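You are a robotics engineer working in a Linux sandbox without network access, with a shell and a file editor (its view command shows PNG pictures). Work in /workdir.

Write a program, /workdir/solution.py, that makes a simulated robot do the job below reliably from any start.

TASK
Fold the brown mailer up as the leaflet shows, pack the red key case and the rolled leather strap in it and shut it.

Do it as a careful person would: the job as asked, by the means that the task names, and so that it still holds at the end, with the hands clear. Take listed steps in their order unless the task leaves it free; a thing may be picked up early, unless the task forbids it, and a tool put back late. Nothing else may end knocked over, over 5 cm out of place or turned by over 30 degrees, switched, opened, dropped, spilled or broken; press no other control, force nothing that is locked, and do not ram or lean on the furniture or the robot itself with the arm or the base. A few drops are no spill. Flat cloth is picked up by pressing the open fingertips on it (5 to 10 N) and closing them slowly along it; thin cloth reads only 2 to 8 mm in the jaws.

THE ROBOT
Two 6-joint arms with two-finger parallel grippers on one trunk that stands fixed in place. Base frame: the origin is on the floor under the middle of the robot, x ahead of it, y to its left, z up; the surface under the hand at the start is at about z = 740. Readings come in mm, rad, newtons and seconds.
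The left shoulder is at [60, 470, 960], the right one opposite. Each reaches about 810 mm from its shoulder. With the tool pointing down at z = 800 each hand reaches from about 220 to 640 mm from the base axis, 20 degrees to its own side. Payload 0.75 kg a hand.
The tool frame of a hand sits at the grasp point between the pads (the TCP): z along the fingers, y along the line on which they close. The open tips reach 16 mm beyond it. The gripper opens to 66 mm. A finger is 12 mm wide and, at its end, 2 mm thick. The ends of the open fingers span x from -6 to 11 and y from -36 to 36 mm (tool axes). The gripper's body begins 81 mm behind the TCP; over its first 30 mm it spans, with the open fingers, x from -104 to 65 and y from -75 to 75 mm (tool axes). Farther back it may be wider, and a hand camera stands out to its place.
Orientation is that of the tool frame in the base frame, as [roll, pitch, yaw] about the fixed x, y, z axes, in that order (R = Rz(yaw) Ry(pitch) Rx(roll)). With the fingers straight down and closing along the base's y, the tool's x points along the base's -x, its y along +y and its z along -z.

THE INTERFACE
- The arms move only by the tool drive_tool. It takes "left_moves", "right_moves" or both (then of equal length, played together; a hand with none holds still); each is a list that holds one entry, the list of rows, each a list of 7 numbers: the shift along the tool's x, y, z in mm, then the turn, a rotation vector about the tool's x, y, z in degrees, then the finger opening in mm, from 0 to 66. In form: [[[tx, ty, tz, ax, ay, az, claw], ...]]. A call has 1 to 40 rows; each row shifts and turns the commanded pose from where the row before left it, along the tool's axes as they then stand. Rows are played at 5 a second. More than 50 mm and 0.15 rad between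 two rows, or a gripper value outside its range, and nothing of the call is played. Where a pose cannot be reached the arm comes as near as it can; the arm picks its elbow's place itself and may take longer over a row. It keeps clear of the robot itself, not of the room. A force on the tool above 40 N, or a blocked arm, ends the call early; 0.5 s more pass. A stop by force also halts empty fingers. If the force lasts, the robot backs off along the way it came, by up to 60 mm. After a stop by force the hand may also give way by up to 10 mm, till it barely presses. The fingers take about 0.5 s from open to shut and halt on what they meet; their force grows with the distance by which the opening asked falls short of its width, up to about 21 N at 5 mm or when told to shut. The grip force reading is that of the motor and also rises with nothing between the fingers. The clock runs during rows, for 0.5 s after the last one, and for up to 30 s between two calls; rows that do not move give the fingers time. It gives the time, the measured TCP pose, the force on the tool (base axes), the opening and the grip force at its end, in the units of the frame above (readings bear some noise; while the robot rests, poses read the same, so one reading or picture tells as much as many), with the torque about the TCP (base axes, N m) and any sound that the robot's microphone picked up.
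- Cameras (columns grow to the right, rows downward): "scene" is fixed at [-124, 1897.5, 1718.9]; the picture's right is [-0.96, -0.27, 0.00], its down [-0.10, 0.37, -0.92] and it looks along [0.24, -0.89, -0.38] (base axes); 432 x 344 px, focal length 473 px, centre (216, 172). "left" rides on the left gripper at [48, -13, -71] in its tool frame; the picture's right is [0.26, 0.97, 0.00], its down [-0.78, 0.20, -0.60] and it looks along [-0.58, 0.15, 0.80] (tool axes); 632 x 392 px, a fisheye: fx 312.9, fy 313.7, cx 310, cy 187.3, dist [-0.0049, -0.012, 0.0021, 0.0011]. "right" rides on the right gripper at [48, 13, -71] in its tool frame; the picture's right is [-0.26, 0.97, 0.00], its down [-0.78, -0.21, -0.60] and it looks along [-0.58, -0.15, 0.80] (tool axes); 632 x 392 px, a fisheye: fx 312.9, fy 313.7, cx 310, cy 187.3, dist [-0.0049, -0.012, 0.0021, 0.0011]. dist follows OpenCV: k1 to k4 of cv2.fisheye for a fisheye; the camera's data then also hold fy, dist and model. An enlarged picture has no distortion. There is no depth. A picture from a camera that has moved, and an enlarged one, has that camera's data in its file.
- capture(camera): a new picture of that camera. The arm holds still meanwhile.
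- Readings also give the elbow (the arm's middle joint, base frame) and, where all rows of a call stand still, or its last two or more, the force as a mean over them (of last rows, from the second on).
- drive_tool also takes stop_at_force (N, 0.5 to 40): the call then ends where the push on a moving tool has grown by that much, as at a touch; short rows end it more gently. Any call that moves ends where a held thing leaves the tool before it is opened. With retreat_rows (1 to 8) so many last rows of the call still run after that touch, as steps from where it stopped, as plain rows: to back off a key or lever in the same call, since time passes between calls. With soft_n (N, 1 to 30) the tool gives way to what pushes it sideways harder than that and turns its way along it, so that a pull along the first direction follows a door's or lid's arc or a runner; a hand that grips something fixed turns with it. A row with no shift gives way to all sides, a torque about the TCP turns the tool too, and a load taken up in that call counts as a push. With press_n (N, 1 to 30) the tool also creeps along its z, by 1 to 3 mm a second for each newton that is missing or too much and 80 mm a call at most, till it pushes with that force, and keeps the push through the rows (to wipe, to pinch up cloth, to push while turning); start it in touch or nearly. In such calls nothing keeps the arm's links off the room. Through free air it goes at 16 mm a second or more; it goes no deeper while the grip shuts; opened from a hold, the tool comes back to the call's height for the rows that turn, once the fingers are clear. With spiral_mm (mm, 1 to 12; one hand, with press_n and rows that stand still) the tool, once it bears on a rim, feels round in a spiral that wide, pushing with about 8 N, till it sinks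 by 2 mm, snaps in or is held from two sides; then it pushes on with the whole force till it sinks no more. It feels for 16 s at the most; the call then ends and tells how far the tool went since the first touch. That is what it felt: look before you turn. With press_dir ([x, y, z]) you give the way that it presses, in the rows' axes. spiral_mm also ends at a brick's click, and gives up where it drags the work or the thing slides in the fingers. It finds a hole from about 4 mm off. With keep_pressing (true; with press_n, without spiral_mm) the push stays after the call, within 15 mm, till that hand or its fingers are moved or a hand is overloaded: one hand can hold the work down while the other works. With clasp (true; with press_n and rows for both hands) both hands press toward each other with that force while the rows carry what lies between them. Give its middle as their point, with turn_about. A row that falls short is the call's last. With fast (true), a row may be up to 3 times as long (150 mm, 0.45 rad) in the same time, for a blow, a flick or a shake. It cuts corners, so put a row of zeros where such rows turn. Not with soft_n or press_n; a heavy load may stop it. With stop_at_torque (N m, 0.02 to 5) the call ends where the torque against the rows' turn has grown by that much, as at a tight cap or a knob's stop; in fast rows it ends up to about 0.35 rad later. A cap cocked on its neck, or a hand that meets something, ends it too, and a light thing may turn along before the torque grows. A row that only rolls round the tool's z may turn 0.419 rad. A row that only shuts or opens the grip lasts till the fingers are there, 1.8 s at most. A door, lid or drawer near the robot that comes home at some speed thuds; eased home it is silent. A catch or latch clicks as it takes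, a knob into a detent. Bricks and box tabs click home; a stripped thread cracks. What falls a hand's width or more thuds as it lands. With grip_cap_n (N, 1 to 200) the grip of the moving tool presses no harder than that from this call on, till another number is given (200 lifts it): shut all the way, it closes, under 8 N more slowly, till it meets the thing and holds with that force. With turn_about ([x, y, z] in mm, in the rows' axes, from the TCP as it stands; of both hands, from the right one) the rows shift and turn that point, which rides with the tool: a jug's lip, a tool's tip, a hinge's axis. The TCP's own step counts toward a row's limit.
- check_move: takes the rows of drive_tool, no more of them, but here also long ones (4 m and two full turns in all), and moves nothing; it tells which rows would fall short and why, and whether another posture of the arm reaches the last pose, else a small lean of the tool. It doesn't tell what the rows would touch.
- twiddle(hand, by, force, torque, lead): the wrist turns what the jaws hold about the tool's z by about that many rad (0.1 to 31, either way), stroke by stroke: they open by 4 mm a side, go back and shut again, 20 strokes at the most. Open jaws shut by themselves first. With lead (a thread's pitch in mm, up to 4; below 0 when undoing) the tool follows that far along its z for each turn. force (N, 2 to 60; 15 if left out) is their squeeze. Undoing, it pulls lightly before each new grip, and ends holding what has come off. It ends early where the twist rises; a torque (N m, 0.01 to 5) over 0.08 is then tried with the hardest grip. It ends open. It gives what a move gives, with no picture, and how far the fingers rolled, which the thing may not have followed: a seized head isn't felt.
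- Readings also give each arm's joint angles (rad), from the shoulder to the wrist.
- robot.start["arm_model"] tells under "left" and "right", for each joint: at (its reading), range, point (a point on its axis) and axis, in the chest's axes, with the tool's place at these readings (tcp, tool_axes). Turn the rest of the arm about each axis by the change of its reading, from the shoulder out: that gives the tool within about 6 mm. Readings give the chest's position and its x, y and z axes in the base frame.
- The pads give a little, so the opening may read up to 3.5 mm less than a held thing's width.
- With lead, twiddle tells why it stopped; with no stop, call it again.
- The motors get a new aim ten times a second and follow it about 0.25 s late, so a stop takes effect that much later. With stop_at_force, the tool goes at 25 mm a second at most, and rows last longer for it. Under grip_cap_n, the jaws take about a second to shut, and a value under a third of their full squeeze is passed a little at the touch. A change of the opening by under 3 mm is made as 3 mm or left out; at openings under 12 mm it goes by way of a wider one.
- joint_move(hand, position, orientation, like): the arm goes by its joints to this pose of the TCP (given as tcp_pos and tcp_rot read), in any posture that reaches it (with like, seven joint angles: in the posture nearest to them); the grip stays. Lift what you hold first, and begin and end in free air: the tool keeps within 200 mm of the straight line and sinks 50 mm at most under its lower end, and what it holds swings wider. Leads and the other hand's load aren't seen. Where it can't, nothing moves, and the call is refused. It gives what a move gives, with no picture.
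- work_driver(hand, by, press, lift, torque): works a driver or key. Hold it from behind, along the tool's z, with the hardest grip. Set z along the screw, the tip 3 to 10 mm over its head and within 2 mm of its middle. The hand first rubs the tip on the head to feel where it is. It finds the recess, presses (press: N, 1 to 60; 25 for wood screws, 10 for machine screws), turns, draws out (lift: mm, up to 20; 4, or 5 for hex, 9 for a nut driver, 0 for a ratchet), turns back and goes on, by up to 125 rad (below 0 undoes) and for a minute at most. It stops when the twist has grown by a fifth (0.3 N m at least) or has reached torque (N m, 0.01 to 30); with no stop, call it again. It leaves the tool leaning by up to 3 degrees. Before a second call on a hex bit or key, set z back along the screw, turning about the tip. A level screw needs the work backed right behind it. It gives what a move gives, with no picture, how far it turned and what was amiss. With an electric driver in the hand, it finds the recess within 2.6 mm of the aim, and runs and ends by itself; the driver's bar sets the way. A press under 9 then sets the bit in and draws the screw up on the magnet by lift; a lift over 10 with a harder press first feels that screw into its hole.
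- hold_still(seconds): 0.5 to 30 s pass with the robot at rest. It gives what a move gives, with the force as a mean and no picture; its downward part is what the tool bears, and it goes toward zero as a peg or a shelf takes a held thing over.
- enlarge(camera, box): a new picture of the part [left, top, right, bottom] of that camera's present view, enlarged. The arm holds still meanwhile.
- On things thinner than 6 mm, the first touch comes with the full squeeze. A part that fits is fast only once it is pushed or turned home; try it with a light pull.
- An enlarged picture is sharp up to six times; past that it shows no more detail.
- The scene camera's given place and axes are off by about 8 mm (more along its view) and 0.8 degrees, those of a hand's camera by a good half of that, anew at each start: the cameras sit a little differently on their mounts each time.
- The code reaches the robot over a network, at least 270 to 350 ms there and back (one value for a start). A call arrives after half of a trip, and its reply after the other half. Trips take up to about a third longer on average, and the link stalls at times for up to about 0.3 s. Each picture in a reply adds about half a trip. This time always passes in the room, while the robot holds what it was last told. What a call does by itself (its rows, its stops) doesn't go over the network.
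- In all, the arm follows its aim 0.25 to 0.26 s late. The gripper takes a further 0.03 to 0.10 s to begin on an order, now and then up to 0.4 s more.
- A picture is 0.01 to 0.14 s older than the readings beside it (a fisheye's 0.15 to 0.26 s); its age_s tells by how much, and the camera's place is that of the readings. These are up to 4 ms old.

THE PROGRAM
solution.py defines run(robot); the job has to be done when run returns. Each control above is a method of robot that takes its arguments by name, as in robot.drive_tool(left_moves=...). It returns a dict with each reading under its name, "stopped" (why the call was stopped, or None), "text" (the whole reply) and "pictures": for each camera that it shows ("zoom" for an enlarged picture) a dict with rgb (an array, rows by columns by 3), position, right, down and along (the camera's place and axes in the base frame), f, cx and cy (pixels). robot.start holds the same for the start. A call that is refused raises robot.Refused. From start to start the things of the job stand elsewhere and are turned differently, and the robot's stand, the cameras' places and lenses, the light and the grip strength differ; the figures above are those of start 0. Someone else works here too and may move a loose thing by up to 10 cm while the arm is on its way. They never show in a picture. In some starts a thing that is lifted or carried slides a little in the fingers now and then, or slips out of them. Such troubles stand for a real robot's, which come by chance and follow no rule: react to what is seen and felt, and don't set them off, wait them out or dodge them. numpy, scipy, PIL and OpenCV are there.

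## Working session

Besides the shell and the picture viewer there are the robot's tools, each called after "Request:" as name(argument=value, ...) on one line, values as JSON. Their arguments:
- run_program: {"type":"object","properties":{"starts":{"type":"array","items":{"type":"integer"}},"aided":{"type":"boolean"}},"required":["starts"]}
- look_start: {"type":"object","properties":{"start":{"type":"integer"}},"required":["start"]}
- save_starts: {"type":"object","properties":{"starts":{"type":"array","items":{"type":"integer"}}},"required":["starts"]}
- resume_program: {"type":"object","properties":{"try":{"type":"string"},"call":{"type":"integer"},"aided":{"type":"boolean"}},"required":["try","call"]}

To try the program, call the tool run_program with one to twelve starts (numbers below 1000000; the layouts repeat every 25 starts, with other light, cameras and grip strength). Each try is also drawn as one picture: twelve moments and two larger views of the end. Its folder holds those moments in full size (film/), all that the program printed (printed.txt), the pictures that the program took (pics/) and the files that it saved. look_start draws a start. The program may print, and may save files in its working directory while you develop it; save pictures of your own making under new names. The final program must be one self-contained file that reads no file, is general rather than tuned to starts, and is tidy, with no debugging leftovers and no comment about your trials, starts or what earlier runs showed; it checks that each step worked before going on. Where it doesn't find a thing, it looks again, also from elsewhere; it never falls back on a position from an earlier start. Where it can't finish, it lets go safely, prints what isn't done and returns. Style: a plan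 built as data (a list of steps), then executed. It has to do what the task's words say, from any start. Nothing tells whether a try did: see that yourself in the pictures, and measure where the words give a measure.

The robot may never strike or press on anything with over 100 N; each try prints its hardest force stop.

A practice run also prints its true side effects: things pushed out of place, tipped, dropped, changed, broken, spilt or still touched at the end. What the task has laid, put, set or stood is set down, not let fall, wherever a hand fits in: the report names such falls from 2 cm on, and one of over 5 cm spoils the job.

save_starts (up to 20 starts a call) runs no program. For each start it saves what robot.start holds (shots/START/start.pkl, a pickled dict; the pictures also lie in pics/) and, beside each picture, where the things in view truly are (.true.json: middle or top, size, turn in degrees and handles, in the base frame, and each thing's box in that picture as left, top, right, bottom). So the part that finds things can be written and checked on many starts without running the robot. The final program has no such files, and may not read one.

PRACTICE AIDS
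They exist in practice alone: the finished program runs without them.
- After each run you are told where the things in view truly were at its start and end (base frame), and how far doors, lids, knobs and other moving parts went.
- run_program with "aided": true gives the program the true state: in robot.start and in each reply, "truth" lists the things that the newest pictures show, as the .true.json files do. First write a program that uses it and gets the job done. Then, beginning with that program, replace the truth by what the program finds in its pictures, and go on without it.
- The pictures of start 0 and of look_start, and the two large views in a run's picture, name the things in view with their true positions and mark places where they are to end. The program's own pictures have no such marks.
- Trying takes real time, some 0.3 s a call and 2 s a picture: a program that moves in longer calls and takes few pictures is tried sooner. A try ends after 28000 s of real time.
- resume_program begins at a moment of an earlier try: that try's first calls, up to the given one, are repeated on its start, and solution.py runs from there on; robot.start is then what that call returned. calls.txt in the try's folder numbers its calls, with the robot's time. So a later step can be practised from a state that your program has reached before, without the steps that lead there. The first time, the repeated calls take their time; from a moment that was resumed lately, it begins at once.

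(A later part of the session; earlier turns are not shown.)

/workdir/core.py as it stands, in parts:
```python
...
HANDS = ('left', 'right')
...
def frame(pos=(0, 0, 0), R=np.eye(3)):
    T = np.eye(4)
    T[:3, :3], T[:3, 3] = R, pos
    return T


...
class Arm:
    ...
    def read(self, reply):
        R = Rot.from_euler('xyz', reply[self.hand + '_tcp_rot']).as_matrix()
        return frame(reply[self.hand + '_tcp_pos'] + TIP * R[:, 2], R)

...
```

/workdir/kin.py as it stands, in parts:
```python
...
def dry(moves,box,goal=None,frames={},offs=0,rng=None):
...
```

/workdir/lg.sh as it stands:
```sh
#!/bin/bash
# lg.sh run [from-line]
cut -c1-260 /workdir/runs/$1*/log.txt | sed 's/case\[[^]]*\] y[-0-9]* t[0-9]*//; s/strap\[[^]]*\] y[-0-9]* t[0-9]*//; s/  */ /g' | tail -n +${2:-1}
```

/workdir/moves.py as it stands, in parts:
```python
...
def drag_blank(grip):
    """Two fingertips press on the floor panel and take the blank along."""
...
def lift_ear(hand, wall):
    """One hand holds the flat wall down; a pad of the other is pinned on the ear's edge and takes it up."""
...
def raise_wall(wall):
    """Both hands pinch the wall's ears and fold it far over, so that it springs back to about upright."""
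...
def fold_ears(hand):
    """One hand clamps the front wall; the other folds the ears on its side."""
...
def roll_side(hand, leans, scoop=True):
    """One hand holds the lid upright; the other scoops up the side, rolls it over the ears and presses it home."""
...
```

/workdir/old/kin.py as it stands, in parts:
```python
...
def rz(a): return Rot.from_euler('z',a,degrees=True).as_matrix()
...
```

```bash
cd /workdir && cat vis.py job0.py dev.py r1.py kin.py k1.py mont.py
```

```text
# ---------------------------------------------------------------- pictures

def camera_mount(hand):
    s = SIDE[hand]
    right, along = np.array([0.2564 * s, 0.9666, 0]), np.array([-0.5767, 0.153 * s, 0.8025])
    R = Rot.from_matrix(np.column_stack([right, np.cross(along, right), along])).as_matrix()
    return frame((48, -12.7 * s, -71.3 - TIP), R)


class View:
    """A picture of a hand camera."""

    def __init__(self, picture, arm):
        self.lens = picture
        self.arm = arm
        axes = np.column_stack([picture[k] for k in ('right', 'down', 'along')])
        read = frame(picture['position'], Rot.from_matrix(axes).as_matrix()) @ inv(camera_mount(arm.hand))
        self.joints = arm.solve(read, arm.joints)
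        self.rgb = cv2.GaussianBlur(picture['rgb'].astype(np.float32), (0, 0), 0.7)
        self.light = self.rgb.mean(-1)
        dark = cv2.morphologyEx((self.light < 58).astype(np.uint8), cv2.MORPH_OPEN, np.ones((5, 5)))
        self.hidden = cv2.dilate(dark, np.ones((5, 5))) > 0
        self.warm = np.where(self.hidden, np.nan, self.rgb[..., 0] - self.rgb[..., 2])
        self.card = np.clip((self.warm / (self.light + 10) - 0.1) * 6, -1, 1)
        self.mount = camera_mount(arm.hand)

    def pose(self, errors=None):
        """The camera's true pose, given the arm's errors."""
        e = np.r_[self.arm.offsets, self.arm.shift, self.arm.mount] if errors is None else errors
        return frame(e[6:9]) @ self.arm.place(self.joints + e[:6]) @ self.mount @ frame(e[9:12], turn(e[12:]))

    def pixels(self, X):
        """Projects points given in the camera's frame."""
        c = self.lens
        r = np.hypot(X[..., 0], X[..., 1]) + 1e-9
        a = np.arctan2(r, X[..., 2])
        s = a * np.polyval([*c['dist'][::-1], 1], a * a) / r
        return np.stack([c['cx'] + c['f'] * X[..., 0] * s, c['cy'] + c['fy'] * X[..., 1] * s], -1)


def sample(image, pixels):
    flat = pixels.reshape(-1, pixels.shape[-2], 2).astype(np.float32)
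    out = cv2.remap(image, flat[..., 0], flat[..., 1], cv2.INTER_LINEAR, borderValue=[np.nan] * 3)
    return out.reshape(pixels.shape[:-1] + image.shape[2:])


def look_pose(hand, target, distance, R):
    """The hand's pose, with axes R, that shows the target just above the fingertips in its picture."""
    mount = camera_mount(hand)
    ray = mount[:3, :3] @ [0, -0.2, 0.98]
    return frame(target - R @ (mount[:3, 3] + distance * ray), R)


# ---------------------------------------------------------------- the flat blank

RIM = [[(-106, 0), (-107.5, 5.5), (-111.5, 9.5), (-117, 11), (-117, 86), (-115.5, 86), (-113, 110), (-99.5, 135),
        (-61, 135)],
       [(-55.3, 137), (-55.3, 152.5), (-51, 152.5), (-48.5, 219.8), (-39, 219.8)], [(-18, 219.8), (18, 219.8)],
       [(39, 219.8), (48.5, 219.8), (51, 152.5), (55.3, 152.5), (55.3, 137)],
       [(61, 135), (99.5, 135), (113, 110), (115, 92)],
       [(123, 92), (126, 98), (137, 112), (150, 123), (165, 131.5), (197, 131.5), (215.5, 78), (222.5, 78),
        (222.5, 72.5), (259, 72.5), (266.7, 71), (273.1, 66.6), (277.5, 60.2), (279, 52.5), (279, 0)]]


def rim_points():
    points, normals = [], []
    for line in RIM:
        for a, b in zip(np.array(line[:-1], float), np.array(line[1:], float)):
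            length = np.linalg.norm(b - a)
            n, t = max(1, int(length / 5)), (b - a) / length
            for p in a + np.outer((np.arange(n) + 0.5) / n, b - a):
                for s in (1, -1):
                    points.append([p[0], s * p[1], 3])
                    normals.append([-t[1], s * t[0], 0])
    return np.array(points), np.array(normals)


RIM_POINTS, RIM_NORMALS = rim_points()


def rim_score(view, T, margin):
    """How well the blank at pose(s) T in the camera's frame has card just inside its rim and none outside."""
    def at(points):
        return sample(view.card, view.pixels(np.einsum('...ij,pj->...pi', T[..., :3, :3], points) + T[..., None, :3, 3]))
    inside = at(RIM_POINTS - margin * RIM_NORMALS)
    return np.nansum(inside - at(RIM_POINTS + margin * RIM_NORMALS), -1) + 0.3 * np.nansum(inside, -1)


def search_blank(view):
    """The blank's rough pose in the base frame."""
    eye = inv(view.pose())
    best = frame((350, -50, TABLE))
    for reach, stride, swing, notch, margin in ((190, 15, 72, 8, 14), (20, 5, 8, 2, 7)):
        shifts = np.arange(-reach, reach + 1, stride)
        found = []
        for yaw in heading(best) + np.arange(-swing, swing + 1, notch):
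            poses = np.array([frame(best[:3, 3] + (x, y, 0), rz(yaw)) for x in shifts for y in shifts])
            scores = rim_score(view, eye @ poses, margin)
            found.append((scores.max(), poses[scores.argmax()]))
        best = max(found, key=lambda f: f[0])[1]
    return best


def fit_blank(view, guess, swing):
    """The flat blank's pose in the camera's frame, from its rim; None if the picture doesn't show it."""
    T = inv(view.pose()) @ guess
    angles = np.arange(-swing, swing + 0.1)
    poses = np.array([frame(R=turn((a, b, c))) @ T for a in angles for b in angles for c in (-swing / 2, 0, swing / 2)])
    T = poses[rim_score(view, poses, 4).argmax()]
    along = np.cross(RIM_NORMALS, [0, 0, 1])
    for radius in (14, 10, 6, 4, 3, 3):
        here = view.pixels(carry(T, RIM_POINTS))
        normal = (view.pixels(carry(T, RIM_POINTS + along)) - here) @ [[0, 1], [-1, 0]]
        outward = view.pixels(carry(T, RIM_POINTS + RIM_NORMALS)) - here
        normal *= (np.sign((normal * outward).sum(1)) / np.linalg.norm(normal, axis=1))[:, None]
        spots = np.arange(-radius - 1, radius + 1.1, 0.5)
        profile = sample(view.warm, here[:, None] + spots[None, :, None] * normal[:, None])
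        drop, spots = profile[:, :-4] - profile[:, 4:], spots[2:-2]
        seen = ~np.isnan(drop).any(1)
        drop = np.nan_to_num(drop)
        weight = np.clip(drop - 0.6 * drop.max(1)[:, None], 0, None) * (abs(spots - spots[drop.argmax(1)][:, None]) < 2.1)
        edge = here + ((weight @ spots) / (weight.sum(1) + 1e-9))[:, None] * normal
        good = seen & (drop.max(1) > 8)
        if good.sum() < 40:
            return None

        def misses(x):
            moved = frame(x[:3], turn(x[3:] / 5)) @ T
            return ((view.pixels(carry(moved, RIM_POINTS[good])) - edge[good]) * normal[good]).sum(1)
        fit = least_squares(misses, np.zeros(6), loss='cauchy', f_scale=max(0.6, radius / 6))
        T = frame(fit.x[:3], turn(fit.x[3:] / 5)) @ T
    return T if (abs(fit.fun) < 1).sum() > max(40, 0.7 * seen.sum()) else None


def calibrate(arms, sightings, box):
    """Fits the arms' errors and the blank's pose to sightings (view, blank in the camera's frame)."""
    spread = np.array([0.7, 0.7, 0.7, 3, 3, 3, 8, 4, 4, 4, 4, 4, 0.4, 0.4, 0.4])

    def unpack(x):
        return (frame(box[:3, 3] + (x[0], x[1], 0), rz(heading(box) + x[2])),
                {h: x[3 + 15 * k:18 + 15 * k] for k, h in enumerate(HANDS)})

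    def misses(x):
        pose, errors = unpack(x)
        out = [errors[h] / spread for h in HANDS]
        for view, seen in sightings:
            model = inv(view.pose(errors[view.arm.hand])) @ pose
            middle = carry(inv(seen), (0, 0, 0.8 * np.linalg.norm(seen[:3, 3])))
            out += [(carry(model, middle) - carry(seen, middle)) / 0.5, turn_of(model[:3, :3] @ seen[:3, :3].T) / 0.15]
        return np.concatenate(out)
    x = np.concatenate([np.zeros(3)] + [np.r_[arms[h].offsets, arms[h].shift, arms[h].mount] for h in HANDS])
    fit = least_squares(misses, x, loss='soft_l1', f_scale=3)
    pose, errors = unpack(fit.x)
    for h in HANDS:
        arms[h].offsets, arms[h].shift, arms[h].mount = np.split(errors[h], [6, 9])
        arms[h].goal = arms[h].true(arms[h].place(arms[h].joints))
    return pose, np.sqrt(np.mean(fit.fun[30:] ** 2))


# Views of the blank: azimuth from the arm's own, tilt, spin, distance, and the point looked at (u, v to the hand's side)
SURVEY = [(0, 0, 0, 300, (50, 30)), (0, 5, 75, 260, (50, 60)), (0, 30, 80, 240, (60, 60)), (35, 30, 60, 230, (60, 60)),
          (30, 25, -10, 230, (20, 50)), (0, 28, -70, 230, (40, 60)), (-35, 30, -70, 240, (40, 60)),
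          (0, -5, -50, 230, (40, 110))]


def park_pose(hand):
    return frame((300, 300 * SIDE[hand], 950), aim(-40 * SIDE[hand], 0))


def survey(rig):
    """Finds the blank and learns the arms' errors from pictures of it."""
    rig.follow({h: [(park_pose(h), 66)] for h in HANDS}, pace=40)
    box, sightings = frame((350, -100, TABLE)), []
    for hand in ('right', 'left'):
        arm, s = rig.arms[hand], SIDE[hand]
        for k, (azimuth, tilt, spin, distance, (u, v)) in enumerate(SURVEY):
            target = carry(box, (u, s * v, 0))
            own = np.degrees(np.arctan2(*(target - arm.shoulder)[1::-1]))
            pose = look_pose(hand, target, distance, aim(own - s * azimuth, tilt, s * spin))
            while arm.stretch(pose) > 585:
                pose[:2, 3] -= 5 * rz(own)[:2, 0]
            rig.follow({hand: [(pose, 66)]}, pace=40, rest=2)
            rig.learn([hand])
            view = rig.picture(hand)
            seen = fit_blank(view, search_blank(view) if k == 0 else box, 4 if k == 0 else 7)
            if seen is not None:
                sightings.append((view, seen))
                box, misfit = calibrate(rig.arms, sightings, box)
            else:
                print('no fit', hand, k)
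        rig.follow({hand: [(park_pose(hand), 66)]}, pace=40)
    print('box', box[:3, 3], heading(box), 'misfit', misfit)
    for h in HANDS:
        print(h, rig.arms[h].offsets, rig.arms[h].shift, rig.arms[h].mount)
    return box, sightings

# ---------------------------------------------------------------- doing it

MIRROR = np.diag([1.0, -1, 1, 1])


def placed(base, hand, path):
    M = MIRROR if hand == 'left' else np.eye(4)
    return [(base @ M @ T @ M, opening) for T, opening in path]


def watch_post(hand):
    """Where a hand waits, and from where it sees the whole mailer."""
    return look_pose('right', np.array([10.0, 0, 30]), 350, aim(68, 30)), 66


class Doer:
    def __init__(self, rig):
        self.rig = rig
        self.frames = {}

    def perform(self, moves):
        for k, move in enumerate(moves):
            if isinstance(move, Look):
                self.glance(move.hands)
                continue
            if move.kind == 'travel':
                self.rig.travel({h: self.ahead(h, moves[k:]) for h in move.paths})
            else:
                self.rig.follow({h: placed(self.frames[move.on], h, path) for h, path in move.paths.items()}, move.pace)
            if move.kind == 'exact':
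                self.rig.true_up(*move.paths)
            self.done(k, move)
            for hand in move.paths if move.holds else ():
                opening = self.rig.reply[hand + '_width']
                if not move.holds[0] <= opening <= move.holds[1]:
                    raise Trouble('the %s jaws read %.1f mm' % (hand, opening))

    def ahead(self, hand, moves):
        """A hand's stops up to its next travel."""
        own = [move for move in moves if isinstance(move, Move) and hand in move.paths]
        own = own[:1] + list(itertools.takewhile(lambda move: move.kind != 'travel', own[1:]))
        return [at for move in own for at in placed(self.frames[move.on], hand, move.paths[hand])]

    def stand_back(self):
        self.perform([Move({h: [watch_post(h)] for h in HANDS}, kind='travel')])

import pickle, time, os, json
np.set_printoptions(precision=1, suppress=True, linewidth=220)
SHORT = lambda n: n.replace('brown mailer ', '').replace('right ', 'R').replace('left ', 'L').replace(' wall', '').replace(' ear', 'E').replace('lid wing', 'wing').replace('wall top', 'top').replace('tuck ', '')
def log(s): open('log.txt', 'a').write(s + '\n')
class Spy:
    def __init__(s, robot, n=0):
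        s._r, s.n, s.start, s.Refused, s.truth = robot, n, robot.start, robot.Refused, robot.start.get('truth')
    def __getattr__(s, k):
        f = getattr(s._r, k)
        def g(**a):
            r = f(**a); s.n += 1; s.truth = r.get('truth', s.truth)
            odd = [l for l in r['text'].split('\n') if not l.startswith(('t:', 'left_', 'right_', 'chest', 'left joints', 'right joints', 'taken')) and 'times; it has' not in l and l.strip()]
            if odd: log('  TEXT %d %s' % (s.n, odd))
            return r
        return g
def tbox(rig):
    T = {t['name']: t for t in rig.robot.truth or []}
    return T
LAST = {}
TOL = [1.2]
def changed(k, x):
    c = np.abs(x - LAST.get(k, 0)).max() > (TOL[0] if k[1:] in ('inner', 'top', 'outer') else 1.2)
    if c: LAST[k] = x
    return c
def tell(rig, tag='', box=None, hands=HANDS):
    T = tbox(rig); m = T.get('brown mailer')
    s = '[%d %.0fs] %s ' % (rig.robot.n, rig.reply['t'], tag)
    if m and box is not None: s += 'box(%d %d %d)y%dt%d ' % (m['centre'][0], m['centre'][1], m['centre'][2] - 741, m['yaw'] + 90, m['tilt'])
    s += ' '.join('%s=%g' % (SHORT(k), round(T[k]['now'], int(TOL[0] < 1))) for k in sorted(T) if 'now' in T[k] and SHORT(k) not in ('back','front') and changed(k, T[k]['now']))
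    s += ''.join(' %s%s y%d t%d' % (k[-5:], carry(inv(box), T[k]['centre']).round(), T[k]['yaw'], T[k]['tilt']) for k in ('red key case', 'rolled leather strap') if k in T and box is not None and changed(k, np.r_[T[k]['centre'], T[k]['yaw']]))
    for wall, part in (('back', 'back ear'), ('front', 'front ear'), ('lid', 'lid wing')):
        for k, t in T.items():
            if k.endswith(part) and box is not None:
                ax = box[:3, :3].T @ np.array(t['axis']) * (1 if 'left' in k else -1)
                a = np.degrees(np.arctan2(ax[2], -ax[0]) if wall != 'front' else np.arctan2(-ax[2], ax[0])); a = np.degrees(np.arctan2(ax[2] * (-1 if wall == 'front' else 1), ax[0]))
                if changed(wall, a): s += ' %s~%d' % (wall, round(a))
                break
    for h in hands:
        W = rig.where(h); g = rig.arms[h].goal; B = inv(box) if box is not None else np.eye(4)
        I = lambda v: ' '.join('%d' % round(x) for x in v)
        s += ' |%s e(%s) F(%s) w%s' % (h[0], I(B[:3, :3] @ (W - g)[:3, 3]), I(B[:3, :3] @ rig.reply[h + '_ft_force']), rig.reply[h + '_width'])
    log(s)
def snap(rig, P=None, half=170):
    c = rig.scene; P = np.array(P if P is not None else (370, 0, 790.)); d = P - c['position']
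    q = np.array([c['cx'] + c['f'] * (d @ c['right']) / (d @ c['along']), c['cy'] + c['f'] * (d @ c['down']) / (d @ c['along'])]); s = half * c['f'] / np.linalg.norm(d)
    return rig.robot.enlarge(camera='scene', box=[int(max(0, q[0] - s * 1.25)), int(max(0, q[1] - s)), int(min(432, q[0] + s * 1.25)), int(min(344, q[1] + s))])
def save(rig, tag, quiet=False, **extra):
    d = dict(arms={h: dict(a.__dict__) for h, a in rig.arms.items()}, n=rig.robot.n, scene=rig.scene, reply={k: v for k, v in rig.reply.items() if k != 'pictures'}, extra=extra)
    pickle.dump(d, open('st_%s.pkl' % tag, 'wb'))
    if not quiet: print('saved', tag, 'at call', rig.robot.n)
def fresh(robot):
    rig = Rig(Spy(robot)); rig.scene = {k: v for k, v in robot.start['pictures']['scene'].items() if k != 'rgb'}
    return rig
def load(robot, path):
    d = pickle.load(open('/workdir/runs/' + path, 'rb'))
    rig = Rig.__new__(Rig); rig.robot = Spy(robot, d['n']); rig.reply = d['reply']; rig.scene = d['scene']; rig.arms = {}; rig.clicks = 0
    for h in HANDS:
        rig.arms[h] = Arm.__new__(Arm); rig.arms[h].drift = np.zeros(6); rig.arms[h].trim = np.zeros(6); rig.arms[h].__dict__.update(d['arms'][h])
    return rig, d['extra']
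def truebox(rig, box0=None, first=None):
    """box pose from truth, in the calibrated gauge"""
    T = tbox(rig); m = T['brown mailer']
    ax = [np.array(t['axis']) * (1 if 'left' in k else -1) for k, t in T.items() if k.endswith('outer wall')]
    yaw = m['yaw'] + 90
    return frame([*m['centre'][:2], 740], rz(yaw))
class Lab(Doer):
    def __init__(s, rig, G): Doer.__init__(s, rig); s.G = G; s.show = (); s.name = ''; s.track()
    def track(s, goal=None):
        s.frames['mailer'] = s.G @ truebox(s.rig); s.frames['goal'] = s.frames['mailer'] if goal is None else s.G @ goal
        for th, n in ((CASE, 'red key case'), (STRAP, 'rolled leather strap')):
            t = tbox(s.rig).get(n)
            if t: s.frames[th.name] = s.G @ frame((*t['centre'][:2], 740), rz(0 if th is STRAP else wrap(t['yaw'] + 70, 180) - 70))
    def done(s, k, move):
        if k in s.show: snap(s.rig, carry(s.frames['mailer'], (10, 0, 70)), 150)
        tell(s.rig, '%s %d%s' % (s.name, k, move.kind[0]), s.frames['mailer'], list(move.paths))
        save(s.rig, 'c%d' % s.rig.robot.n, True, G=s.G, frames=s.frames)
    def step(s, name, moves, goal=None, show=()):
        s.name = name; s.track(goal); s.show = show; s.perform(moves); s.show = (0,); s.name += '_end'; s.track(); s.stand_back(); [s.rig.picture(h) for h in HANDS]; save(s.rig, name, G=s.G)
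def ang(rig, short):
    for k, t in tbox(rig).items():
        if SHORT(k) == short: return t['now']
def tipzoom(rig, hand, y=0, half=55):
    X = carry(inv(camera_mount(hand)), (0, y, 0)); r = np.hypot(X[0], X[1]); a = np.arctan2(r, X[2])
    c = np.array([310 + 313 * X[0] * a / r, 187 + 313 * X[1] * a / r])
    return rig.robot.enlarge(camera=hand, box=[int(c[0] - half), int(c[1] - half * .65), int(c[0] + half), int(c[1] + half * .65)])
def run(robot):
    rig,ex=load(robot,'049_start13/st_flap.pkl'); L=Lab(rig,ex['G'])
    try:
        L.step('twist',twist_wings(89),frame((378,-25,740)))
        L.step('squeeze',squeeze_wings(89))
        L.step('shut',shut_lid('right',89),show=(3,4,5,6,7,8,9,11))
    except Trouble as e: print('TROUBLE',e); L.show=(0,); L.done(0,Move(both([])))
"""dry kinematic check of move lists: least joint margin and least wrist pitch per step"""
import pickle
exec(open('/workdir/core.py').read()); exec(open('/workdir/model.py').read()); exec(open('/workdir/vis.py').read()); exec(open('/workdir/moves.py').read()); exec(open('/workdir/job0.py').read())
np.set_printoptions(precision=1, suppress=True, linewidth=220)
START = pickle.load(open('/workdir/shots/13/start.pkl', 'rb'))
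class Fake:
    start=START
class Dry(Rig):
    def play(s, stops, rest):
        for h,way in stops.items():
            a=s.arms[h]
            for q,w in way:
                s.rec.append((s.k,h,s.kind,Arm.margin(q),abs(q[4]),np.abs(q-a.joints).max(),q)); a.joints=q; a.width=w
            a.goal=frame(a.shift)@a.place(a.joints+a.offsets)
    def true_up(s,*h): pass
    def flip(s,h,q): s.arms[h].joints=q
class DryDoer(Doer):
    def done(s,k,move): pass
def dry(moves,box,goal=None,frames={},offs=0,rng=None):
    rig=Dry(Fake); D=DryDoer(rig); D.frames={'mailer':box,'goal':box if goal is None else goal,**frames}; rig.rec=[]; rig.k=-1; rig.kind='travel'
    if offs:
        for a in rig.arms.values(): a.offsets=rng.normal(size=6)*[.5,.5,.5,2.5,2.5,2.5]
    D.stand_back(); rig.rec=[]
    for k,m in enumerate(moves):
        if not isinstance(m,Move): continue
        rig.k=k; rig.kind=m.kind
        if m.kind=='travel': rig.travel({h:D.ahead(h,moves[k:]) for h in m.paths})
        else: rig.follow({h:placed(D.frames[m.on],h,p) for h,p in m.paths.items()},m.pace)
    R=rig.rec; W=[r for r in R if r[2]!='travel']
    a=min(R,key=lambda r:r[3]); b=min(W,key=lambda r:r[4]); c=max(W,key=lambda r:r[5])
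    return 'margin %d@%d%s%s pitch %d@%d%s step %d@%d%s'%(a[3],a[0],a[1][0],a[6].round().astype(int) if a[3]<8 else '',b[4],b[0],b[1][0],c[5],c[0],c[1][0]), R
exec(open('kin.py').read())
src=open('moves.py').read()
for sp,bs in ((168,'aim(108, 62)'),(192,'aim(112, 55)')):
  exec(src.replace('aim(90, 14, 180)\n        return stop(np.add','aim(90, 14, %d)\n        return stop(np.add'%sp).replace('aim(118, 65)',bs))
  for x,y in ((370,-25),(385,-25),(400,-25)):
    t,R=dry(shut_lid('right',88),frame((x,y,740)))
    print(sp,bs,x,y,[(h,round(min(r[3] for r in R if r[1]==h))) for h in HANDS],t)
import sys,cv2,numpy as np
def mont(out,files,cols=3,w=None):
    ims=[cv2.imread(f) if isinstance(f,str) else f for f in files]
    if w: ims=[cv2.resize(i,(w,int(i.shape[0]*w/i.shape[1])),interpolation=cv2.INTER_CUBIC if w>i.shape[1] else cv2.INTER_AREA) for i in ims]
    for i,f in zip(ims,files):
        if isinstance(f,str): cv2.putText(i,f.split('/')[-1][:-4],(3,14),0,0.5,(0,255,255),1)
    H=max(i.shape[0] for i in ims); W=max(i.shape[1] for i in ims)
    rows=(len(ims)+cols-1)//cols
    M=np.zeros((rows*H,cols*W,3),np.uint8)
    for k,i in enumerate(ims): M[k//cols*H:k//cols*H+i.shape[0],k%cols*W:k%cols*W+i.shape[1]]=i
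    cv2.imwrite(out,M)
if __name__=='__main__':
    mont(sys.argv[1],sys.argv[4:],int(sys.argv[2]),int(sys.argv[3]))
```

```bash
cd /workdir && ls runs/052*/ runs/052*/pics | head -80; cat shots/13/pics/*right*.true.json | head -c 2500; ls shots/13/pics
```

```text
runs/052_start13/:
calls.txt
film
film.png
log.txt
pics
printed.txt
solution.py
st_c357.pkl
st_c360.pkl
st_c361.pkl
st_c362.pkl
st_c363.pkl
st_c364.pkl
st_c365.pkl
st_c366.pkl
st_c367.pkl
st_c368.pkl
st_c369.pkl
st_c375.pkl
st_c378.pkl
st_c382.pkl
st_c383.pkl
st_c384.pkl
st_c385.pkl
st_c386.pkl
st_c388.pkl
st_c391.pkl
st_c393.pkl
st_c394.pkl
st_c396.pkl
st_c398.pkl
st_c400.pkl
st_c402.pkl
st_c404.pkl
st_c406.pkl
st_c408.pkl
st_c409.pkl
st_c411.pkl
st_c412.pkl
st_c414.pkl
st_shut.pkl
st_squeeze.pkl
st_twist.pkl

runs/052_start13/pics:
414_right.json
414_right.png
436_zoom.json
436_zoom.png
437_left.json
437_left.png
438_right.json
438_right.png
449_zoom.json
449_zoom.png
450_left.json
450_left.png
451_right.json
451_right.png
458_zoom.json
458_zoom.png
460_zoom.json
460_zoom.png
462_zoom.json
462_zoom.png
464_zoom.json
464_zoom.png
466_zoom.json
466_zoom.png
468_zoom.json
468_zoom.png
470_zoom.json
470_zoom.png
473_zoom.json
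473_zoom.png
476_zoom.json
476_zoom.png
477_left.json
477_left.png
{"time_s": 0.0, "things": [{"name": "brown mailer", "centre": [320.0, -93.0, 741.0], "size": [176.0, 108.0, 3.0], "yaw": -85.0, "tilt": 0, "foot_top_z": [740.0, 743.0], "box": [379, -113, 583, 73]}, {"name": "red key case", "centre": [383.0, -435.0, 748.0], "size": [85.0, 46.0, 16.0], "yaw": 19.0, "tilt": 0, "foot_top_z": [740.0, 756.0], "box": [162, 49, 238, 127]}, {"name": "brown mailer inside", "top": [324.0, -93.0, 743.0], "size": [132.0, 81.0], "yaw": -85.0}, {"name": "rolled leather strap", "centre": [370.0, 283.0, 751.0], "size": [54.0, 54.0, 22.0], "yaw": -90.0, "tilt": 0, "foot_top_z": [740.0, 762.0]}, {"name": "brown mailer right inner wall", "centre": [337.0, -281.0, 741.0], "handles": [[339.0, -305.0, 741.0]], "moves": "turns", "axis": [-1.0, -0.09, 0.0], "pivot": [334.0, -250.0, 741.0], "now": 0.0, "shut_open": [90.0, 0.0], "box": [268, -38, 360, 65]}, {"name": "brown mailer right wall top", "centre": [334.0, -247.0, 741.0], "moves": "turns", "axis": [-1.0, -0.09, 0.0], "pivot": [334.0, -244.0, 741.0], "now": 0.0, "shut_open": [90.0, 0.0], "box": [328, -40, 364, 50]}, {"name": "brown mailer right outer wall", "centre": [331.0, -213.0, 741.0], "moves": "turns", "axis": [-1.0, -0.09, 0.0], "pivot": [328.0, -181.0, 741.0], "now": -0.0, "shut_open": [90.0, 0.0], "box": [330, -62, 423, 57]}, {"name": "brown mailer right back ear", "centre": [414.0, -193.0, 741.0], "handles": [[411.0, -212.0, 741.0]], "moves": "turns", "axis": [-1.0, -0.09, 0.0], "pivot": [413.0, -170.0, 741.0], "now": 0.0, "shut_open": [90.0, 0.0], "box": [380, 35, 434, 91]}, {"name": "brown mailer left back ear", "centre": [393.0, 23.0, 741.0], "handles": [[388.0, 41.0, 741.0]], "moves": "turns", "axis": [1.0, 0.09, 0.0], "pivot":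 [398.0, 0.0, 741.0], "now": 0.0, "shut_open": [90.0, 0.0], "box": [535, 2, 590, 75]}, {"name": "brown mailer left outer wall", "centre": [308.0, 26.0, 741.0], "moves": "turns", "axis": [1.0, 0.09, 0.0], "pivot": [311.0, -5.0, 741.0], "now": -0.0, "shut_open": [90.0, 0.0], "box": [499, -102, 618, 47]}, {"name": "brown mailer left wall top", "centre": [305.0, 61.0, 741.0], "moves": "turns", "axis": [1.0, 0.09, 0.0], "pivot": [305.0, 58.0, 741.0], "now": 0.0, "shut_open": [90.0, 0.0], "box": [541, -82, 614, 28]}, {"name": "brown mailer right front ear", "centre": [246.0, -209.0, 741.0], "handles": [[252.0, -227.0, 741.0]], "moves": "turns", "axis": [-1.0, -0.09, 0.0], "pivot": [242.0, -186.0, 741.0], "now": -0.0, "shut_open": [90.0, 0.0], "box": [332, -112,000_left.json
000_left.png
000_left.true.json
000_right.json
000_right.png
000_right.true.json
000_scene.json
000_scene.png
000_scene.true.json
```

View /workdir/start0/pics/000_scene.png

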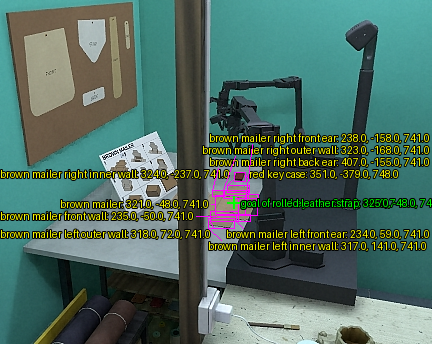

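```bash
cd /workdir && ./lg.sh 032 | cut -c1-200 | awk 'NR%2==1' | head -60; ./lg.sh 048 | cut -c1-160 | awk 'NR%8==1'
```

```text
[187 414s] lroll 0t box(422 -26 0)y0t0 LfrontE=95 RbackE=95 RfrontE=94 back~78 front~83 lid~78 |r e(0 2 1) F(-8 -1 3) w50.0
[197 436s] lroll 8p box(423 -27 8)y0t5 |l e(-1 0 2) F(-6 4 4) w59.6
[208 458s] lroll 16p box(425 -28 2)y0t2 Linner=13 Ltop=30 |l e(9 5 6) F(-6 7 3) w56.4
[216 473s] lroll 24p box(424 -28 3)y-1t1 |l e(6 -1 10) F(-5 7 9) w8.4
 TEXT 226 ['heard: click, click']
[240 521s] rroll 2p box(425 -28 0)y0t0 |l e(0 -1 4) F(-8 5 5) w49.6
[249 543s] rroll 10p box(427 -26 1)y0t1 Rinner=6 Router=77 Rtop=7 |r e(1 -3 1) F(-6 -6 1) w60.0
[258 562s] rroll 18p box(430 -27 3)y0t2 Rinner=10 Rtop=98 |r e(3 -5 0) F(-1 -1 4) w53.6
[266 576s] rroll 26p box(426 -35 6)y0t3 |r e(-1 -5 -8) F(2 4 0) w8.4
[276 596s] rroll 33p box(428 -25 5)y1t3 |r e(2 2 2) F(8 6 -4) w0.0
[288 624s] rightpack 4p box(428 -27 0)y0t0 |r e(0 2 0) F(-1 0 -8) w44.8
[304 668s] leftpack 0t box(428 -27 0)y0t0 |l e(2 -2 3) F(0 -1 2) w66.0
[322 695s] leftpack 8p box(428 -27 0)y0t0 |l e(0 -1 1) F(1 -2 2) w53.6
[334 720s] flap 4p box(429 -28 1)y0t0 lid=-0 lid~90 |r e(2 -2 0) F(10 2 -6) w2.0cut: '/workdir/runs/032*/log.txt': No such file or directory
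```

```bash
cd /workdir && ls runs/032*/ | head; cut -c1-170 runs/032*/printed.txt | awk 'NR%2==1' | head -50; ls old
```

```text
calls.txt
film
film.png
pics
printed.txt
solution.py
st_back.pkl
st_fears.pkl
st_front.pkl
st_leftears.pkl
[71 157s] in box [384.0, -38.0, 742.0] 0.0 t0 LbackE=40 RbackE=43 | l tip [97.7 97.4 14.1] err [-0.3  0.9  1.5] F [-9.3  7.2  4.3] w 22.0 | r tip [ 97.1 -96.7  11.4] err 
[73 163s] th90 box [383.0, -40.0, 742.0] 1.0 t1 back=88 LbackE=-1 RbackE=1 back~89 lid~89 | l tip [ 52.  100.1  47.3] err [-2.  -0.9  1.8] F [-6.7  2.9  5.1] w 2.0 | r ti
[75 168s] th140 box [419.0, -26.0, 742.0] 0.0 t0 back=139 LbackE=-31 RbackE=-31 back~139 lid~139 | l tip [24.1 98.5 37.2] err [-1.5 -0.2  1.1] F [ 9.  -5.4 -6. ] w 2.0 | 
[78 174s] back box [420.0, -26.0, 742.0] 1.0 t0 back=90 back~89 lid~89 | l tip [ 52.8 101.   46.2] err [-1.2  0.   0.7] F [ 9.3 -4.6 -6.1] w 2.0 | r tip [  54.2 -101.3   
saved back at call 81
saved park at call 83
[92 210s] rel box [430.0, -22.0, 742.0] -2.0 t0 back=78 LfrontE=42 back~78 lid~78
[102 236s] rel box [437.0, -28.0, 742.0] 0.0 t0 back=77 LfrontE=42 RfrontE=40 back~77 lid~77
saved fears at call 104
[111 253s] pinch box [435.0, -27.0, 742.0] 0.0 t0 back=76 front=6 LfrontE=45 RfrontE=45 back~76 front~6 | l tip [-98.8  95.7  19. ] err [-2.7 -0.9  0.3] F [-1.8  2.2 -5.7
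[113 261s] th140 box [439.0, -26.0, 742.0] 2.0 t1 front=139 LfrontE=-30 Louter=1 RfrontE=-32 back~76 front~139 lid~76 | l tip [-25.   98.9  37.5] err [0.7 0.2 1.3] F [-5.
[116 268s] back box [437.0, -27.0, 743.0] 2.0 t1 front=90 LfrontE=2 Louter=1 RfrontE=-2 back~75 front~90 lid~75 | l tip [-56.1 100.1  46. ] err [-2.1 -0.9  0.5] F [-6.4  
saved front at call 119
[129 294s] behind box [438.0, -28.0, 741.0] 2.0 t0 back=74 front=90 LfrontE=2 RbackE=3 RfrontE=-2 back~74 front~90 lid~74 | r tip [  73.2 -119.    44. ] err [-0.8  0.  -0
[134 302s] squeeze box [441.0, -26.0, 741.0] 4.0 t0 back=88 front=90 LfrontE=2 RbackE=172 RfrontE=-2 back~88 front~90 lid~88 | r tip [ 60.1 -69.6  43.9] err [ 7.6 -7.6 -0
[140 314s] behind box [439.0, -29.0, 741.0] 2.0 t0 back=80 front=90 LfrontE=2 RbackE=95 RfrontE=-2 back~80 front~89 | r tip [ -73.5 -120.8   43.2] err [ 0.5 -1.8 -0.8] F 
[145 322s] squeeze box [445.0, -24.0, 742.0] 4.0 t0 back=78 front=90 LfrontE=2 RbackE=95 RfrontE=172 back~78 front~89 lid~77 | r tip [-44.8 -69.4  40.8] err [ 7.7 -7.4 -3
saved rightears at call 147
[157 350s] clamp box [450.0, -22.0, 742.0] 4.0 t0 back=76 front=89 LfrontE=2 RbackE=95 RfrontE=95 back~76 front~89 lid~76 | r tip [-50.5 -33.3  35.2] err [3.5 1.7 4.2] F 
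[164 367s] 90 box [451.0, -22.0, 741.0] 4.0 t0 back=81 front=89 LbackE=90 LfrontE=2 RbackE=95 RfrontE=94 back~81 front~89 lid~80 | l tip [47.9 87.3 44.8] err [2.4 2.3 0.8
[169 377s] out box [452.0, -22.0, 741.0] 5.0 t0 back=80 front=89 LbackE=96 LfrontE=2 RbackE=95 RfrontE=94 back~80 front~89 lid~80
[174 385s] 90 box [453.0, -23.0, 741.0] 4.0 t0 back=80 front=89 LbackE=96 LfrontE=89 RbackE=95 RfrontE=94 back~80 front~89 lid~80 | l tip [-42.3  87.3  44.6] err [3.2 2.3
[179 395s] out box [457.0, -26.0, 741.0] 3.0 t0 back=78 front=89 LbackE=96 LfrontE=95 RbackE=95 RfrontE=94 back~78 front~89 lid~78
[182 400s] free box [459.0, -26.0, 741.0] 3.0 t0 LbackE=96 LfrontE=95 RbackE=95 RfrontE=94 back~77 front~83 lid~77
ctx3
e1.py
e2.py
e3.py
e4.py
e5.py
e6.py
kin.py
l2.py
lib0.py
moves_052.py
pnp.pkl
t0.py
t1.py
t10.py
t11.py
t12.py
t13.py
t2.py
t3.py
t4.py
t5.py
t6.py
t7.py
t8.py
t9.py
vis0.py
```

```bash
cd /workdir && cat > k3.py <<'E'
exec(open('kin.py').read())
F=lambda x,y=-25,a=0: frame((x,y,740),rz(a))
for x in (315,335):
    for h in HANDS: print('lift back',x,h,dry(lift_ear(h,'back'),F(x))[0])
for g in (400,410,420): print('raise back',g,dry(raise_wall('back'),F(340),F(g))[0])
for x in (410,425):
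    for h in HANDS: print('lift front',x,h,dry(lift_ear(h,'front'),F(x))[0])
for g in (400,410,420): print('raise front',g,dry(raise_wall('front'),F(428),F(g))[0])
for x in (400,415,430):
    for h in HANDS: print('fold',x,h,dry(fold_ears(h),F(x))[0])
for x in (410,425,440):
    for h in HANDS: print('roll',x,h,dry(roll_side(h,78),F(x))[0])
for x,y,a in ((310,-47,33),(402,-129,-37),(310,-129,33),(402,-47,-37)):
    print('drag',x,y,a,dry(drag_blank(0),F(x,y,a),F(320))[0])
E
python3 k3.py
```

```text
lift back 315 left margin 25@4l pitch 32@2r step 3@6l
lift back 315 right margin 21@2l pitch 35@2l step 3@7l
lift back 335 left margin 23@4l pitch 35@2r step 3@6l
lift back 335 right margin 18@2l pitch 38@2l step 3@7l
raise back 400 margin 16@0l pitch 34@7l step 9@4l
raise back 410 margin 16@0l pitch 34@7l step 9@4l
raise back 420 margin 16@0l pitch 35@7l step 9@4l
lift front 410 left margin 31@4l pitch 24@2r step 4@7r
lift front 410 right margin 25@4r pitch 27@2l step 3@7l
lift front 425 left margin 30@4l pitch 26@2r step 3@7r
lift front 425 right margin 24@4r pitch 29@2l step 3@7l
raise front 400 margin 25@4l pitch 22@3l step 13@4l
raise front 410 margin 25@4l pitch 22@3l step 13@4l
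raise front 420 margin 25@4l pitch 22@3l step 13@4l
fold 400 left margin 5@13l[ -28   51   78 -113   65  168] pitch 27@2r step 3@1r
fold 400 right margin 2@13r[  19   50   81  105   68 -171] pitch 29@3l step 4@13r
fold 415 left margin 8@13l pitch 29@2r step 3@1r
fold 415 right margin 5@13r[  18   51   79  103   67 -169] pitch 31@2l step 3@13r
fold 430 left margin 10@13l pitch 31@3r step 3@1r
fold 430 right margin 7@13r[  17   52   77  102   67 -166] pitch 33@3l step 3@13r
roll 410 left margin 18@2r pitch 26@18l step 7@18l
roll 410 right margin 15@2l pitch 21@18r step 9@18r
roll 425 left margin 16@2r pitch 27@18l step 7@18l
roll 425 right margin 13@2l pitch 22@18r step 9@18r
roll 440 left margin 14@2r pitch 29@18l step 6@18l
roll 440 right margin 11@2l pitch 23@18r step 8@18r
drag 310 -47 33 margin 19@3r pitch 53@2r step 3@5r
drag 402 -129 -37 margin 19@3r pitch 51@2r step 3@5r
drag 310 -129 33 margin 19@3r pitch 42@2r step 3@5r
drag 402 -47 -37 margin 14@2r pitch 57@3r step 3@5r
```

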